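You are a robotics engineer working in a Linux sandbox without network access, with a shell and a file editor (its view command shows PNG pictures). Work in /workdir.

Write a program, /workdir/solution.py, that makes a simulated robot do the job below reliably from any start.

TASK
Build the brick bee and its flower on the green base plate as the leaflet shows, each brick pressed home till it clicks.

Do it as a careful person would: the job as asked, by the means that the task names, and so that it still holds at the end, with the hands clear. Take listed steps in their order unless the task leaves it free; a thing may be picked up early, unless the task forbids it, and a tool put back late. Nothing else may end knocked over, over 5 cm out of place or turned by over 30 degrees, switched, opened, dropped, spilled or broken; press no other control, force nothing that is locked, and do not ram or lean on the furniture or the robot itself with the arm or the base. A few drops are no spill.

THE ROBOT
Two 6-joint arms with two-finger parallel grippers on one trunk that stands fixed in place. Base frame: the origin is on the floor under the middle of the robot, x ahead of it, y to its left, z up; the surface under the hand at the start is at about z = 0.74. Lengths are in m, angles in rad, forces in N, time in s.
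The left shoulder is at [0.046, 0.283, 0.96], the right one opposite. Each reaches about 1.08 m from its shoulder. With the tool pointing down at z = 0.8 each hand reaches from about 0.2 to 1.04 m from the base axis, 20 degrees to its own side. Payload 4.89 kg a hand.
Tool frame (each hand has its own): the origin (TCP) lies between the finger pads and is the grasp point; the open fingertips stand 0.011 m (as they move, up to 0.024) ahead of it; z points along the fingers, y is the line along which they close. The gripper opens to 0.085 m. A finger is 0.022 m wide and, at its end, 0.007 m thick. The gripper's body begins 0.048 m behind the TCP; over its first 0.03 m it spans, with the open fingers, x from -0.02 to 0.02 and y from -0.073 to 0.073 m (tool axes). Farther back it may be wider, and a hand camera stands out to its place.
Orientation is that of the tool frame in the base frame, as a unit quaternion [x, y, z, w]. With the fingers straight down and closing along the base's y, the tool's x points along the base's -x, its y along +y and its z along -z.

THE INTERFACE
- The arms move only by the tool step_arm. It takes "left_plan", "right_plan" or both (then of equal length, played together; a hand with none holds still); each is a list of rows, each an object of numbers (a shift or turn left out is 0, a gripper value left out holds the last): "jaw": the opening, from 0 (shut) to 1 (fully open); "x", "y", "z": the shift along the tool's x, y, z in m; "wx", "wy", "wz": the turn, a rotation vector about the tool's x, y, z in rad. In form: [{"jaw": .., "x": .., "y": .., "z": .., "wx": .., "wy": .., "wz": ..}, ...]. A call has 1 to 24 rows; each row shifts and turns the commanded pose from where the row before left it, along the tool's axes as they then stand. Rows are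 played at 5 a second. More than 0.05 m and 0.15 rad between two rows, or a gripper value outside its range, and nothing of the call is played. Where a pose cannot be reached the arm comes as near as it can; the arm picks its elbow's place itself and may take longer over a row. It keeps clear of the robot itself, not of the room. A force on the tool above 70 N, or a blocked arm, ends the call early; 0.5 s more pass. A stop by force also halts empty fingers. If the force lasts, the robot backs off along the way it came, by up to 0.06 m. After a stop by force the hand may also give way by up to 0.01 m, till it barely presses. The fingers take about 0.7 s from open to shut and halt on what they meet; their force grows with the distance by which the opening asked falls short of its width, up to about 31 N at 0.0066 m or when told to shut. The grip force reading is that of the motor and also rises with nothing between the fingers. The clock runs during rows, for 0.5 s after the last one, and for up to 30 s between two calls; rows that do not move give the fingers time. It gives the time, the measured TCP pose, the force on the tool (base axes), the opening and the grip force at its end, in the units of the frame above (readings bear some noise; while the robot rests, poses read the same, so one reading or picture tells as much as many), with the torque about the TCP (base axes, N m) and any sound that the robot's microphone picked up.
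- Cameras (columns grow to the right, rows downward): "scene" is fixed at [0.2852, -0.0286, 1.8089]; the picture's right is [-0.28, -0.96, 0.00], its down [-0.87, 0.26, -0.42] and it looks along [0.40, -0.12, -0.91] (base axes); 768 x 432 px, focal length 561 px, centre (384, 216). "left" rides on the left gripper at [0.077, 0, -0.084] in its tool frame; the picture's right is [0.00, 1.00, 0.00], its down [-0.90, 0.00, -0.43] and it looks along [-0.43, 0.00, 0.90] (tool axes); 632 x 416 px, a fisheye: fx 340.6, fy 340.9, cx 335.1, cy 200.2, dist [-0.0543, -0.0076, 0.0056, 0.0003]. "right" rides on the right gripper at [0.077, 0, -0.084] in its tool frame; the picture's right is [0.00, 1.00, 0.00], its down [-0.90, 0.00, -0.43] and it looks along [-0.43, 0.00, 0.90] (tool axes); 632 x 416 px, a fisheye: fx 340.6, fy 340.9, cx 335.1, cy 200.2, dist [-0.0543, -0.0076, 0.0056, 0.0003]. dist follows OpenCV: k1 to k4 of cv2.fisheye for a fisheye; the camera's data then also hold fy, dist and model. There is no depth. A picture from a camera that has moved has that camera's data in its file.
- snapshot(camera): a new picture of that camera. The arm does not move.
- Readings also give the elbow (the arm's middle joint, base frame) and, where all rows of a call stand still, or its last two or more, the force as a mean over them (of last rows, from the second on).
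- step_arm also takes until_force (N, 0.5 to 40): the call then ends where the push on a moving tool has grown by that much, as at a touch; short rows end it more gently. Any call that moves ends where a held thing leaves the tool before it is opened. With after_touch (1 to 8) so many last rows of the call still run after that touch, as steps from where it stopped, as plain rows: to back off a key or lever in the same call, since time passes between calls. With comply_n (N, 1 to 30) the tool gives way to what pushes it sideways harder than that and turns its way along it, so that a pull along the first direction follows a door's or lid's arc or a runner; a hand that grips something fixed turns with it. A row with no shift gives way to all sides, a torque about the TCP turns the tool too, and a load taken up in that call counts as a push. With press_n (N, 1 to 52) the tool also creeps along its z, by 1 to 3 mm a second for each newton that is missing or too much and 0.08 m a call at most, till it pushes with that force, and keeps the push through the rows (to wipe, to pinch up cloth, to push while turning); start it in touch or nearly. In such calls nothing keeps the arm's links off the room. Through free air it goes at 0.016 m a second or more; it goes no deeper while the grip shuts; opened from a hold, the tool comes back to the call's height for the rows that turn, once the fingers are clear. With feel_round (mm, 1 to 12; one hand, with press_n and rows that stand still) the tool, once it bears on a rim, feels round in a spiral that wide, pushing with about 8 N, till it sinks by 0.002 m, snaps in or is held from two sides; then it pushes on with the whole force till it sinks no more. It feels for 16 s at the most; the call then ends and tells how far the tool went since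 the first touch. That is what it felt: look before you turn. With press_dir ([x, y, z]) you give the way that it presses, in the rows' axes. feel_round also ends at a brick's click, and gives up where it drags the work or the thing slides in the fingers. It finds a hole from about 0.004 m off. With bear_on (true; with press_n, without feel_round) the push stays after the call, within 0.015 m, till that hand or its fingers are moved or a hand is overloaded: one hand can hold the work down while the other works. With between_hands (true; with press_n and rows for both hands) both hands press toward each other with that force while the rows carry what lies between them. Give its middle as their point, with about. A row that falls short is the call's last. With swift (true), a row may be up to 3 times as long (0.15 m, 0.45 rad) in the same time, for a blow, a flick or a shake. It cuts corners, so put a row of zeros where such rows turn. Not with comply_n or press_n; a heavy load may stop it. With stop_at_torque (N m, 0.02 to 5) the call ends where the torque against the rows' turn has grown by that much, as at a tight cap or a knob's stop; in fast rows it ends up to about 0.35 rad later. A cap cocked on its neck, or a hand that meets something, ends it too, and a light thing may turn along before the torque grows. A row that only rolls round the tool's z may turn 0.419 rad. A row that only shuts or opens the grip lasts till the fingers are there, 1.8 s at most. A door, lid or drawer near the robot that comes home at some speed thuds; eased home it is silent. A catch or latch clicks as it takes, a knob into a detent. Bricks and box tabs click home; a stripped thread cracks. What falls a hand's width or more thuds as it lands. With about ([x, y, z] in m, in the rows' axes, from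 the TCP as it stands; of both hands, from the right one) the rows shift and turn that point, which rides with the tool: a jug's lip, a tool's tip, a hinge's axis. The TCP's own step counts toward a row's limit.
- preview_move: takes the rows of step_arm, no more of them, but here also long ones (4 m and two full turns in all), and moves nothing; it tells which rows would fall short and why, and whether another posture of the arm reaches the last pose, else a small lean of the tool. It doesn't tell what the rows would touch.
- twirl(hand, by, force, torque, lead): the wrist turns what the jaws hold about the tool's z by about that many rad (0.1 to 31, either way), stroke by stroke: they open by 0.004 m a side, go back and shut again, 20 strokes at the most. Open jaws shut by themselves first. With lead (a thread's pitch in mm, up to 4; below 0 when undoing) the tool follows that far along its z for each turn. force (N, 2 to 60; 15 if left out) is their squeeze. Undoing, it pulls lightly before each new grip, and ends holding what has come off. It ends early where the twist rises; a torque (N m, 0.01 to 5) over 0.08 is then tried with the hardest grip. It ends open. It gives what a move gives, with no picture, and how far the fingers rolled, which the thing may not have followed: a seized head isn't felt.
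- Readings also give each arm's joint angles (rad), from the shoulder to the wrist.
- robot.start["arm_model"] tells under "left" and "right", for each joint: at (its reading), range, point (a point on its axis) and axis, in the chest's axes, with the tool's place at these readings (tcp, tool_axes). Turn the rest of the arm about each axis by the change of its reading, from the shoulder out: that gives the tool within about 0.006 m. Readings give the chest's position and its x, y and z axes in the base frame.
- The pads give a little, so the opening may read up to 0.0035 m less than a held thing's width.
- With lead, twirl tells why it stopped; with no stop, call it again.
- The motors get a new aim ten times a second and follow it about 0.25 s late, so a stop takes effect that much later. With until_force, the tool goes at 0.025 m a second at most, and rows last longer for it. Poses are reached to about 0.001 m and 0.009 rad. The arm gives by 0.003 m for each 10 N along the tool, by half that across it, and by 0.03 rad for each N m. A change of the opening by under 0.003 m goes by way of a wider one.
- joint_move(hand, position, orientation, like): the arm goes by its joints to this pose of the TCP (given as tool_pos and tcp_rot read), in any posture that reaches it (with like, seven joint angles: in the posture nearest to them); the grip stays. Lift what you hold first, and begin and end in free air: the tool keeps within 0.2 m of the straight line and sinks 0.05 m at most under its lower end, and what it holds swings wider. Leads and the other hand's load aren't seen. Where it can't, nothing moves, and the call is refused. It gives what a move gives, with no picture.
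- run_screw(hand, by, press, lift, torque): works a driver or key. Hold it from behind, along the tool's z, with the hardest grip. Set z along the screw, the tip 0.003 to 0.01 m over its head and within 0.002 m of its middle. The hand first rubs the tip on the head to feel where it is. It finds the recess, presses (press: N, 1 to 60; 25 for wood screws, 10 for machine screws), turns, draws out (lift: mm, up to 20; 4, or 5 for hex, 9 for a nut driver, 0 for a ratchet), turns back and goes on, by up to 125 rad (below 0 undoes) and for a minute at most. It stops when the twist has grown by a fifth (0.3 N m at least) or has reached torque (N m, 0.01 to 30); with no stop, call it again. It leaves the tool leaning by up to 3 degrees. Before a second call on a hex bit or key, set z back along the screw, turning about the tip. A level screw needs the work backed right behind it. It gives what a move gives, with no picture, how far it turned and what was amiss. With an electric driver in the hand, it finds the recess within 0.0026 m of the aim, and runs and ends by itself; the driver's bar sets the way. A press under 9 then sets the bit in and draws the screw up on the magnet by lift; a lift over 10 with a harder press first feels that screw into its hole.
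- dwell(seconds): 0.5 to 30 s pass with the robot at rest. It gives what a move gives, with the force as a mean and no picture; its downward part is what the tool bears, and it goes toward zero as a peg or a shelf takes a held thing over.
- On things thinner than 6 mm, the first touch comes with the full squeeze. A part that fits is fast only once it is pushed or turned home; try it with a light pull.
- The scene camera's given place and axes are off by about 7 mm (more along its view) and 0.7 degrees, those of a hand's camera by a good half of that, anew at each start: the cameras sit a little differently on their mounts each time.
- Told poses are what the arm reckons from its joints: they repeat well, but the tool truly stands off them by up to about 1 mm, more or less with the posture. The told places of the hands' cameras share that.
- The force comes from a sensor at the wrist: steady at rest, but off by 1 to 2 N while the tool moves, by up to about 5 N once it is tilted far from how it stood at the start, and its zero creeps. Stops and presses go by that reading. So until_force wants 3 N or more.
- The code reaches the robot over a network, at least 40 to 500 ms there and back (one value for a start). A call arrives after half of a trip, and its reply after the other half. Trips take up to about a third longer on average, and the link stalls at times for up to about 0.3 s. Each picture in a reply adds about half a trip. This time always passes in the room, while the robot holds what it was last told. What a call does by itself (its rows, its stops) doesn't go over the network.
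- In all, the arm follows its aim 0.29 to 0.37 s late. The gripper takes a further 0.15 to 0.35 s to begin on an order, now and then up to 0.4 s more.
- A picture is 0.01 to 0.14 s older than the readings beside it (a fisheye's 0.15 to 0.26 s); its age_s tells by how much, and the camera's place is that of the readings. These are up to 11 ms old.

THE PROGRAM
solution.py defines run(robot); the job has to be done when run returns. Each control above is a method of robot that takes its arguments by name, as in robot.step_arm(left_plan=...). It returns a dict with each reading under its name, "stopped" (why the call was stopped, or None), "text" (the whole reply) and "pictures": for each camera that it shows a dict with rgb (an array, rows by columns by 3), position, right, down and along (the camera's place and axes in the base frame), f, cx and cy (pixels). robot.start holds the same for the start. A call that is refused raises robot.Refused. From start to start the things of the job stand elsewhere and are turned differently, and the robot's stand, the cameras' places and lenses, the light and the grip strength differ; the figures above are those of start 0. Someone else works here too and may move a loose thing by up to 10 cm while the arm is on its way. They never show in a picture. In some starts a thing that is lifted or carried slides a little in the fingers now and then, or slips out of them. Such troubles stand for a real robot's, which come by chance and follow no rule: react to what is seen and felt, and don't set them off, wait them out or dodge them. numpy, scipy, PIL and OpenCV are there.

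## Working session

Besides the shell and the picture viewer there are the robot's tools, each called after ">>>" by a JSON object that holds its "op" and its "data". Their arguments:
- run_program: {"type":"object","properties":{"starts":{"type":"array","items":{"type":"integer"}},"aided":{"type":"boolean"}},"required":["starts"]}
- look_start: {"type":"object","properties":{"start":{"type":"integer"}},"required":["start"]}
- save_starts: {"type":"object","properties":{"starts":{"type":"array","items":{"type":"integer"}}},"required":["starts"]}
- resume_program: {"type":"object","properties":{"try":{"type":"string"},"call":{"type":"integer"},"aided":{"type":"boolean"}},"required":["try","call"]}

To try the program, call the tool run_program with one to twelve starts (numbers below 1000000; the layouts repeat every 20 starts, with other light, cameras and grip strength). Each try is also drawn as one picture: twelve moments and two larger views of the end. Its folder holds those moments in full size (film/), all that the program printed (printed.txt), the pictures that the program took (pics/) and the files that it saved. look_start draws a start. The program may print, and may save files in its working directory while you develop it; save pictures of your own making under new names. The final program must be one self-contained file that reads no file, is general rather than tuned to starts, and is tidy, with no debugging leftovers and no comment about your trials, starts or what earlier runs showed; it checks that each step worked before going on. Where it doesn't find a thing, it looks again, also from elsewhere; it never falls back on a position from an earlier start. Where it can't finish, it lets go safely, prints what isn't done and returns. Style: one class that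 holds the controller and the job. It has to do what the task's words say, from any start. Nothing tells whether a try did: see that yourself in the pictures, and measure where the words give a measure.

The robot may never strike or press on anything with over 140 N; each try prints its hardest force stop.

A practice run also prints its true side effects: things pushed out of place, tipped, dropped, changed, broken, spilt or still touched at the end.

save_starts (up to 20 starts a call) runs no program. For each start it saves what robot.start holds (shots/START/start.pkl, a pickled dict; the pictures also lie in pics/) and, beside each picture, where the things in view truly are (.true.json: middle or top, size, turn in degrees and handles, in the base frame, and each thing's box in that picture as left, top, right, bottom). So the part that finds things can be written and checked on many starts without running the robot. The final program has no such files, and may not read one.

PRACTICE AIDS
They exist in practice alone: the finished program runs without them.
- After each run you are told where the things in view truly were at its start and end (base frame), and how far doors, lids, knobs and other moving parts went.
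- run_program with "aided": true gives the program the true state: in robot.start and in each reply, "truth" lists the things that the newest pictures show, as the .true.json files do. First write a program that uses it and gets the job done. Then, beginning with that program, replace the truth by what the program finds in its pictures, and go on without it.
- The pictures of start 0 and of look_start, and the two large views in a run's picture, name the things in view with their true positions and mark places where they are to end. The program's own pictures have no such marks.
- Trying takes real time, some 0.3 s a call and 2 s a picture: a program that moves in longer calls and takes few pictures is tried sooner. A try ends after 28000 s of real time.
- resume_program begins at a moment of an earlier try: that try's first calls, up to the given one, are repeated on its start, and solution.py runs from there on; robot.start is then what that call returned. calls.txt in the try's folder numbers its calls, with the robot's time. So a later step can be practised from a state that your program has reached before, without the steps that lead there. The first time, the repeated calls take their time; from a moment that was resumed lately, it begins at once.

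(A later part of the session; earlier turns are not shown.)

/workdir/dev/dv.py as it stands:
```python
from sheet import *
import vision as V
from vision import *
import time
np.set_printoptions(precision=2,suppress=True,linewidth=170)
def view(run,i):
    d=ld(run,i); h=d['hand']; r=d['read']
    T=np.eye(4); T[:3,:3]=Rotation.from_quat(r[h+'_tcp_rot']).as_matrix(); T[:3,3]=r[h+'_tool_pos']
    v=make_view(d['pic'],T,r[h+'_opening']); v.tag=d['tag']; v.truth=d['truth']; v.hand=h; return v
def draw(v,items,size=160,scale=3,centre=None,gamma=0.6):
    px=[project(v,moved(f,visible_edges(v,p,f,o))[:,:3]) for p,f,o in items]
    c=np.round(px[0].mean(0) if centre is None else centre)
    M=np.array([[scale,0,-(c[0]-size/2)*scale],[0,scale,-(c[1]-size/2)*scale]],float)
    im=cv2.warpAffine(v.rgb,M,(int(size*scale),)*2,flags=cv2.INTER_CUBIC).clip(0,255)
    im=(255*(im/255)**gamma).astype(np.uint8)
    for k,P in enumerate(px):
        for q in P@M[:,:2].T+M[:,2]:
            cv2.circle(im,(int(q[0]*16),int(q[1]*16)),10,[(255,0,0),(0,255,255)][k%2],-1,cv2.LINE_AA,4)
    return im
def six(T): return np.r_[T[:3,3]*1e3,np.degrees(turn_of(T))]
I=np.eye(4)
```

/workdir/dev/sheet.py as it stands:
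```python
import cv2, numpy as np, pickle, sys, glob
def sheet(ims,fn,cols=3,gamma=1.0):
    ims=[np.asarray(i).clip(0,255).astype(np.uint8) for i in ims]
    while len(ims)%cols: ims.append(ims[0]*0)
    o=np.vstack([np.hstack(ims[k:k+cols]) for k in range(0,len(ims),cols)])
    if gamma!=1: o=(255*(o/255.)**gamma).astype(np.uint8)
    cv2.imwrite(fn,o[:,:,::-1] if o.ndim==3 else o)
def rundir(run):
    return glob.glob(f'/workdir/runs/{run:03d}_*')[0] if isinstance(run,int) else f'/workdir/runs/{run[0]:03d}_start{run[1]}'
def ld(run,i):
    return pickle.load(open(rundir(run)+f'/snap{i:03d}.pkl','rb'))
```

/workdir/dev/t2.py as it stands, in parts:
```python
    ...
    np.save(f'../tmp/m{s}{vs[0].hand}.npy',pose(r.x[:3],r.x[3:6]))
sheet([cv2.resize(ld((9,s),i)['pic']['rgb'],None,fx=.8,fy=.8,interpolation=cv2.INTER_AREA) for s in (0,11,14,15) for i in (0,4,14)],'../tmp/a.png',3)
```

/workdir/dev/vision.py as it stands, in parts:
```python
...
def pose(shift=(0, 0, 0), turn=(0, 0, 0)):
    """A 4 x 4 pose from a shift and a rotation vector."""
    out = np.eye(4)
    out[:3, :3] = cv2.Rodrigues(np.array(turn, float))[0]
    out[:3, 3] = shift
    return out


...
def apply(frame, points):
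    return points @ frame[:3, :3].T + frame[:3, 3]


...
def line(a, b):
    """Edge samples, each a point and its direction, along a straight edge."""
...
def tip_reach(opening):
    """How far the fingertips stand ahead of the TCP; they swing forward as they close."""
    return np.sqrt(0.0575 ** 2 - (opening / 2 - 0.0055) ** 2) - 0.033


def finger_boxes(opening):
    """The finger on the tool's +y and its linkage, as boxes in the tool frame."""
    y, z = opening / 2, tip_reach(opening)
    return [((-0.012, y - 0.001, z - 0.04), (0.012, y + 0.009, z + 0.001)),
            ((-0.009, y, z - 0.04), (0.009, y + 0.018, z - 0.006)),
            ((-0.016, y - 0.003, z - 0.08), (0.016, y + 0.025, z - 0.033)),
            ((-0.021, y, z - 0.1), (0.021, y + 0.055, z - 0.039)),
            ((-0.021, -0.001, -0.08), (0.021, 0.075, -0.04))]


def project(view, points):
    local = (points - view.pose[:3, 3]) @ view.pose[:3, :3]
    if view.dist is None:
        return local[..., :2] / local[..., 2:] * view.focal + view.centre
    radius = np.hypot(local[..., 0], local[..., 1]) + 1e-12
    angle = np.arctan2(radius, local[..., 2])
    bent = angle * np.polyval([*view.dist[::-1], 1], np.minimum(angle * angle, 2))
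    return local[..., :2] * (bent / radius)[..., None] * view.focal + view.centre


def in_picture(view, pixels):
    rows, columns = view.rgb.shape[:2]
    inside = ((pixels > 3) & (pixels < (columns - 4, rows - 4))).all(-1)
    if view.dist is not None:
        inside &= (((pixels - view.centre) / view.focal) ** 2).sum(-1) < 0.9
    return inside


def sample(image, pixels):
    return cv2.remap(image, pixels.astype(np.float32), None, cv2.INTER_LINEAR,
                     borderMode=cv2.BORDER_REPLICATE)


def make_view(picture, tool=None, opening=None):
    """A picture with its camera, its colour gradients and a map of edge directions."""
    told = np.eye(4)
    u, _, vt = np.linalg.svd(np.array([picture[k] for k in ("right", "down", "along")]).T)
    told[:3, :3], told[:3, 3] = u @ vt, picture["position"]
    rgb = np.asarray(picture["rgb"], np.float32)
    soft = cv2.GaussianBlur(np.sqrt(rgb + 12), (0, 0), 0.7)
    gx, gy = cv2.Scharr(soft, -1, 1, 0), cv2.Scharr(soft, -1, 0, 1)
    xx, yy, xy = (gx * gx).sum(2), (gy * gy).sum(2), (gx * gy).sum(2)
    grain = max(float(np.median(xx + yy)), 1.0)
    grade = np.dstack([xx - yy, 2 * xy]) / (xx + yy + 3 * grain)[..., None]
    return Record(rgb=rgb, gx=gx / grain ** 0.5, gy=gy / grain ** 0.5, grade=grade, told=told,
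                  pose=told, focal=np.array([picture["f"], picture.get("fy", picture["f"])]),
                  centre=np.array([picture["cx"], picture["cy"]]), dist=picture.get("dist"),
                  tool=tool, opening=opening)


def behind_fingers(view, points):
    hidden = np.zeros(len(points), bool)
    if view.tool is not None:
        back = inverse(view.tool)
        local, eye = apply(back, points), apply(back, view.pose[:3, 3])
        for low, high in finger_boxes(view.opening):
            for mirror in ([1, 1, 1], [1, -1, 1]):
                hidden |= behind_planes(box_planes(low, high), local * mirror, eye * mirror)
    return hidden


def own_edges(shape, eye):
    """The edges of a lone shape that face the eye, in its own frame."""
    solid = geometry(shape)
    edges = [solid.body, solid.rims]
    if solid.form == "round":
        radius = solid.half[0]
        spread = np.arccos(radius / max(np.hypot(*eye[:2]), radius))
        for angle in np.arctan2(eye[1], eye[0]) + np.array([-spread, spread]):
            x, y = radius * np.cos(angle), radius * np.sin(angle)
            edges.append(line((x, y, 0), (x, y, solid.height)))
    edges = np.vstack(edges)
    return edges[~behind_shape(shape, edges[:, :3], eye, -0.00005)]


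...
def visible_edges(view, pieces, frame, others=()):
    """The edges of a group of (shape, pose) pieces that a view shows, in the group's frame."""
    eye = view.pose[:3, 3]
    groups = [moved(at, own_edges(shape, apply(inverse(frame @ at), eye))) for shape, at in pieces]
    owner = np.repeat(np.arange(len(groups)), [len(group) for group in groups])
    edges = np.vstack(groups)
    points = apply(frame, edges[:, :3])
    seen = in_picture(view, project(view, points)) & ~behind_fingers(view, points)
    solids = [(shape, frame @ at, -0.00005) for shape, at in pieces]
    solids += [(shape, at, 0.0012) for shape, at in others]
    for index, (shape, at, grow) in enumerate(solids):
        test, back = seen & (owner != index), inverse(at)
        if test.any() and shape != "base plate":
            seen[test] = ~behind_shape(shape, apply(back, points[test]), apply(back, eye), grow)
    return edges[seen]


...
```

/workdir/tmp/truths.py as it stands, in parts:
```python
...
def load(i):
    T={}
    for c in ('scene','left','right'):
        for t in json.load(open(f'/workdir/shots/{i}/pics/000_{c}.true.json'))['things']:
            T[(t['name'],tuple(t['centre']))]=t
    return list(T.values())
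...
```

```bash
cd /workdir/dev
cat > t3.py <<'E'
from dv import *
import json
S=[0,1,3,7,9,11,13,14,15,18]
im=np.full((900,900,3),60,np.uint8)
col=dict(yellow=(255,200,0),black=(0,0,0),white=(255,255,255),brown=(160,70,20),pink=(255,100,200),light=(150,255,0),green=(0,160,60),mat=(80,160,255),wood=(255,0,0))
for g in np.arange(-2,1.1,.5):
    cv2.line(im,(int(600+g*300),0),(int(600+g*300),900),(90,90,90));cv2.line(im,(0,int(600+g*300)),(900,int(600+g*300)),(90,90,90))
    cv2.putText(im,str(g),(int(600+g*300),890),0,.5,(255,255,255));cv2.putText(im,str(g),(0,int(600+g*300)),0,.5,(255,255,255))
for s in S:
    T=json.load(open(f'../shots/{s}/pics/000_scene.true.json'))['things']
    b=np.array(T[0]['centre'])
    ys=[t['centre'][1] for t in T]
    for i in list(range(0,12))+list(range(13,25))+[26]:
        d=ld((9,s),i)
        v=view((9,s),i) if i<26 else make_view(d['pic'])
        items=[(t['name'].split()[0],np.array(t['centre'])) for t in T]+[('mat',b+[0,0.1,0]),('wood',np.array([b[0],min(ys)-0.1,.74]))]
        for n,c in items:
            P=c+np.array([[x,y,0.004] for x in np.linspace(-.008,.008,7) for y in np.linspace(-.008,.008,7)])
            px=project(v,P)
            e=v.pose[:3,3]-c
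            if not in_picture(v,px).all() or behind_fingers(v,P).any() or (i<26 and np.hypot(*e[:2])>e[2]): continue
            r,g,bb=np.median(sample(v.rgb,px[None])[0],0)+6
            cv2.circle(im,(int(600+300*np.log(r/g)),int(600+300*np.log(bb/g))),2,col[n],-1)
sheet([im],'../tmp/a.png',1)
E
python3 t3.py
```

```text
(no output)
```

View /workdir/tmp/a.png

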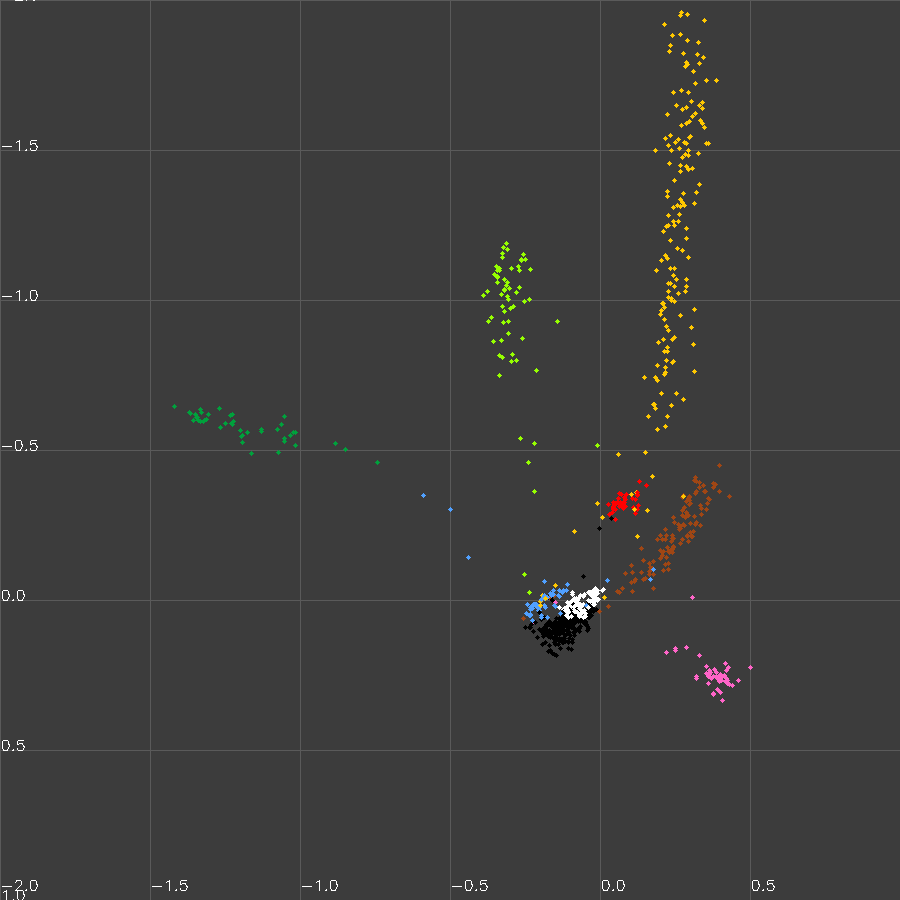

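```bash
cd /workdir/dev; python3 - <<'E'
import re
s=open('vision.py').read()
a=s.index('def finger_boxes'); b=s.index('def project')
s=s[:a]+s[b:]
a=s.index('def in_picture'); b=s.index('def own_edges')
s=s[:a]+'''def sample(image, pixels):
    return cv2.remap(image, pixels.astype(np.float32), None, cv2.INTER_LINEAR)


def make_view(picture, hand=None, opening=None):
    """A picture with its camera, its colour gradients and a map of edge directions."""
    told = np.eye(4)
    u, _, vt = np.linalg.svd(np.array([picture[k] for k in ("right", "down", "along")]).T)
    told[:3, :3], told[:3, 3] = u @ vt, picture["position"]
    rgb = np.asarray(picture["rgb"], np.float32)
    soft = cv2.GaussianBlur(np.sqrt(rgb + 12), (0, 0), 0.7)
    gx, gy = cv2.Scharr(soft, -1, 1, 0), cv2.Scharr(soft, -1, 0, 1)
    xx, yy, xy = (gx * gx).sum(2), (gy * gy).sum(2), (gx * gy).sum(2)
    grain = max(float(np.median(xx + yy)), 1.0)
    grade = np.dstack([xx - yy, 2 * xy]) / (xx + yy + 3 * grain)[..., None]
    return Record(rgb=rgb, gx=gx / grain ** 0.5, gy=gy / grain ** 0.5, grade=grade, told=told,
                  focal=np.array([picture["f"], picture.get("fy", picture["f"])]),
                  centre=np.array([picture["cx"], picture["cy"]]), dist=picture.get("dist"),
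                  hand=hand, opening=opening)


def mount_view(view, mount):
    """Correct a view's camera pose, and mark the pixels that lens and gripper leave clear."""
    view.pose = view.told @ mount
    view.clear = np.zeros(view.rgb.shape[:2], np.float32)
    view.clear[3:-3, 3:-3] = 1
    if view.hand is None:
        return view
    pixels = np.indices(view.clear.shape)[::-1].transpose(1, 2, 0)
    view.clear *= (((pixels - view.centre) / view.focal) ** 2).sum(2) < 0.9
    y, z = view.opening / 2, -tip_reach(view.opening)
    finger = [((-0.012, y - 0.0007, z - 0.001), (0.012, y + 0.009, z + 0.04)),
              ((-0.009, y, z + 0.008), (0.009, y + 0.016, z + 0.04)),
              ((-0.016, y - 0.002, z + 0.034), (0.016, y + 0.022, z + 0.08)),
              ((-0.021, y, z + 0.04), (0.021, y + 0.05, z + 0.1)),
              ((-0.021, 0, 0.044), (0.021, 0.075, 0.08))]
    lattice = np.indices((4, 4, 4)).reshape(3, -1).T / 3
    for low, high in finger:
        for side in (-1, 1):
            points = apply(view.hand, (low + lattice * np.subtract(high, low)) * [1, side, 1])
            hull = cv2.convexHull(project(view, points).round().astype(np.int32))
            cv2.fillConvexPoly(view.clear, hull, 0)
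    return view


'''+s[b:]
s=s.replace("seen = in_picture(view, project(view, points)) & ~behind_fingers(view, points)","seen = sample(view.clear, project(view, points)[None])[0] > 0.9")
s+='''

def chroma(rgb):
    return np.log((rgb[..., ::2] + 6) / (rgb[..., 1:2] + 6))


def hues(rgb):
    """For each named colour, which pixels have it."""
    red, blue = np.moveaxis(chroma(rgb), -1, 0)
    return {"green": (red < -0.5) & (blue < -0.2) & (blue > 1.2 * red),
            "light green": (red < -0.08) & (blue < -0.45) & (blue < 1.5 * red),
            "yellow": (red > 0.03) & (blue < -0.55) & (blue < -2 * red),
            "brown": (red > 0.07) & (red + 0.6 * blue > 0) & (blue < 0.08),
            "pink": (red > 0.15) & (blue > 0.1),
            "grey": (red > -0.4) & (red < 0.07) & (blue > -0.15) & (blue < 0.35)}


def disc(size):
    return cv2.getStructuringElement(cv2.MORPH_ELLIPSE, (int(size / CELL) | 1,) * 2)


CELL = 0.002
GRID = np.mgrid[0.25:1.1:CELL, -0.75:0.75:CELL].transpose(1, 2, 0)


def find_spots(views, level):
    """Patches of brick colour on which the views agree at the height of the loose bricks."""
    points = np.dstack([GRID, np.full(GRID.shape[:2], level + 0.006)])
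    votes, looks = {}, 0
    for view in views:
        pixels = project(view, points)
        ray = view.pose[:3, 3] - points
        seen = (sample(view.clear, pixels) > 0.9) & (np.hypot(ray[..., 0], ray[..., 1]) < 1.2 * ray[..., 2])
        rgb = sample(cv2.GaussianBlur(view.rgb, (0, 0), 1), pixels)
        masks = hues(rgb)
        light, blue = rgb[..., :2].mean(2), rgb[..., 2].copy()
        grey = masks.pop("grey")
        around = cv2.morphologyEx(light, cv2.MORPH_CLOSE, disc(0.06))
        masks["black"] = grey & (light < 0.6 * around)
        masks["white"] = grey & (blue > 1.25 * cv2.medianBlur(blue.astype(np.uint8), 49))
        looks = looks + seen
        for colour, mask in masks.items():
            votes[colour] = votes.get(colour, 0) + (mask & seen)
    spots = []
    for colour, count in votes.items():
        share = cv2.GaussianBlur((count / np.maximum(looks, 2)).astype(np.float32), (0, 0), 1)
        mask = cv2.morphologyEx((share > 0.52).astype(np.uint8), cv2.MORPH_OPEN, disc(0.009))
        total, labels = cv2.connectedComponents(mask, connectivity=4)
        for label in range(1, total):
            inside = labels == label
            centre, size, angle = cv2.minAreaRect(GRID[inside].astype(np.float32))
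            spots.append(Record(colour=colour, xy=np.array(centre), size=np.sort(size)[::-1] + CELL,
                                yaw=np.radians(angle + 90 * (size[0] < size[1])), cells=GRID[inside],
                                share=share[inside].mean()))
    return spots
'''
open('vision.py','w').write(s)
s=open('dv.py').read()
s=s.replace("v=make_view(d['pic'],T,r[h+'_opening']);","v=mount_view(make_view(d['pic'],T@np.diag([-1.,1,-1,1]),r[h+'_opening']),d.get('mount',np.eye(4)) if mount is None else mount);").replace("def view(run,i):","def view(run,i,mount=None):").replace("r=d['read']\n","r=d['read']\n    if h=='scene': return mount_view(make_view(d['pic']),np.eye(4))\n").replace("v.hand=h","v.side=h; v.d=d")
s+='''
COL={'yellow':(255,200,0),'black':(0,0,255),'white':(255,255,255),'brown':(255,60,20),'pink':(255,100,255),'light green':(150,255,0),'green':(0,255,160)}
def spotmap(v,spots):
    P=np.dstack([GRID,np.full(GRID.shape[:2],0.755)])
    im=sample(v.rgb,project(v,P)).astype(np.uint8)
    for s in spots:
        c=(s.xy-GRID[0,0])/CELL
        b=cv2.boxPoints(((c[0],c[1]),tuple(s.size/CELL),np.degrees(s.yaw)))[:,::-1]
        cv2.polylines(im,[b.round().astype(np.int32)],True,COL[s.colour],1)
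    return im[::-1,::-1]
'''
open('dv.py','w').write(s)
E
cat > t4.py <<'E'
from dv import *
import json
o=[]
for s in [0,1,3,7,9,11,13,14,15,18]:
    vs=[view((9,s),i) for i in list(range(6))+list(range(13,19))+[26]]
    t=time.time(); sp=find_spots(vs,0.749); t=time.time()-t
    T=json.load(open(f'../shots/{s}/pics/000_scene.true.json'))['things']
    print(s,len(sp),round(t,1),[(x['name'],x['centre']) for x in T if not any(x['name'].startswith(q.colour) and np.linalg.norm(q.xy-x['centre'][:2])<0.01 for q in sp)])
    if s in (0,7,9,11,14,15): o.append(spotmap(vs[-1],sp))
sheet(o,'../tmp/a.png',2)
E
python3 t4.py
```

```text
0 59 1.3 [('black two-by-four brick', [0.689, 0.133, 0.761]), ('black two-by-eight building plate', [0.933, 0.245, 0.754])]
1 51 1.1 [('black two-by-four brick', [0.683, 0.206, 0.761]), ('black two-by-two brick', [0.697, -0.346, 0.761])]
3 65 1.1 [('white two-by-six building plate', [0.75, -0.442, 0.754])]
7 54 1.1 [('white two-by-six building plate', [0.628, -0.42, 0.754])]
9 72 1.0 []
11 53 1.0 []
13 43 1.0 []
14 76 1.2 [('black two-by-two brick', [0.433, -0.274, 0.756])]
15 50 1.0 [('black two-by-eight building plate', [0.945, 0.224, 0.752])]
18 75 1.1 []
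```

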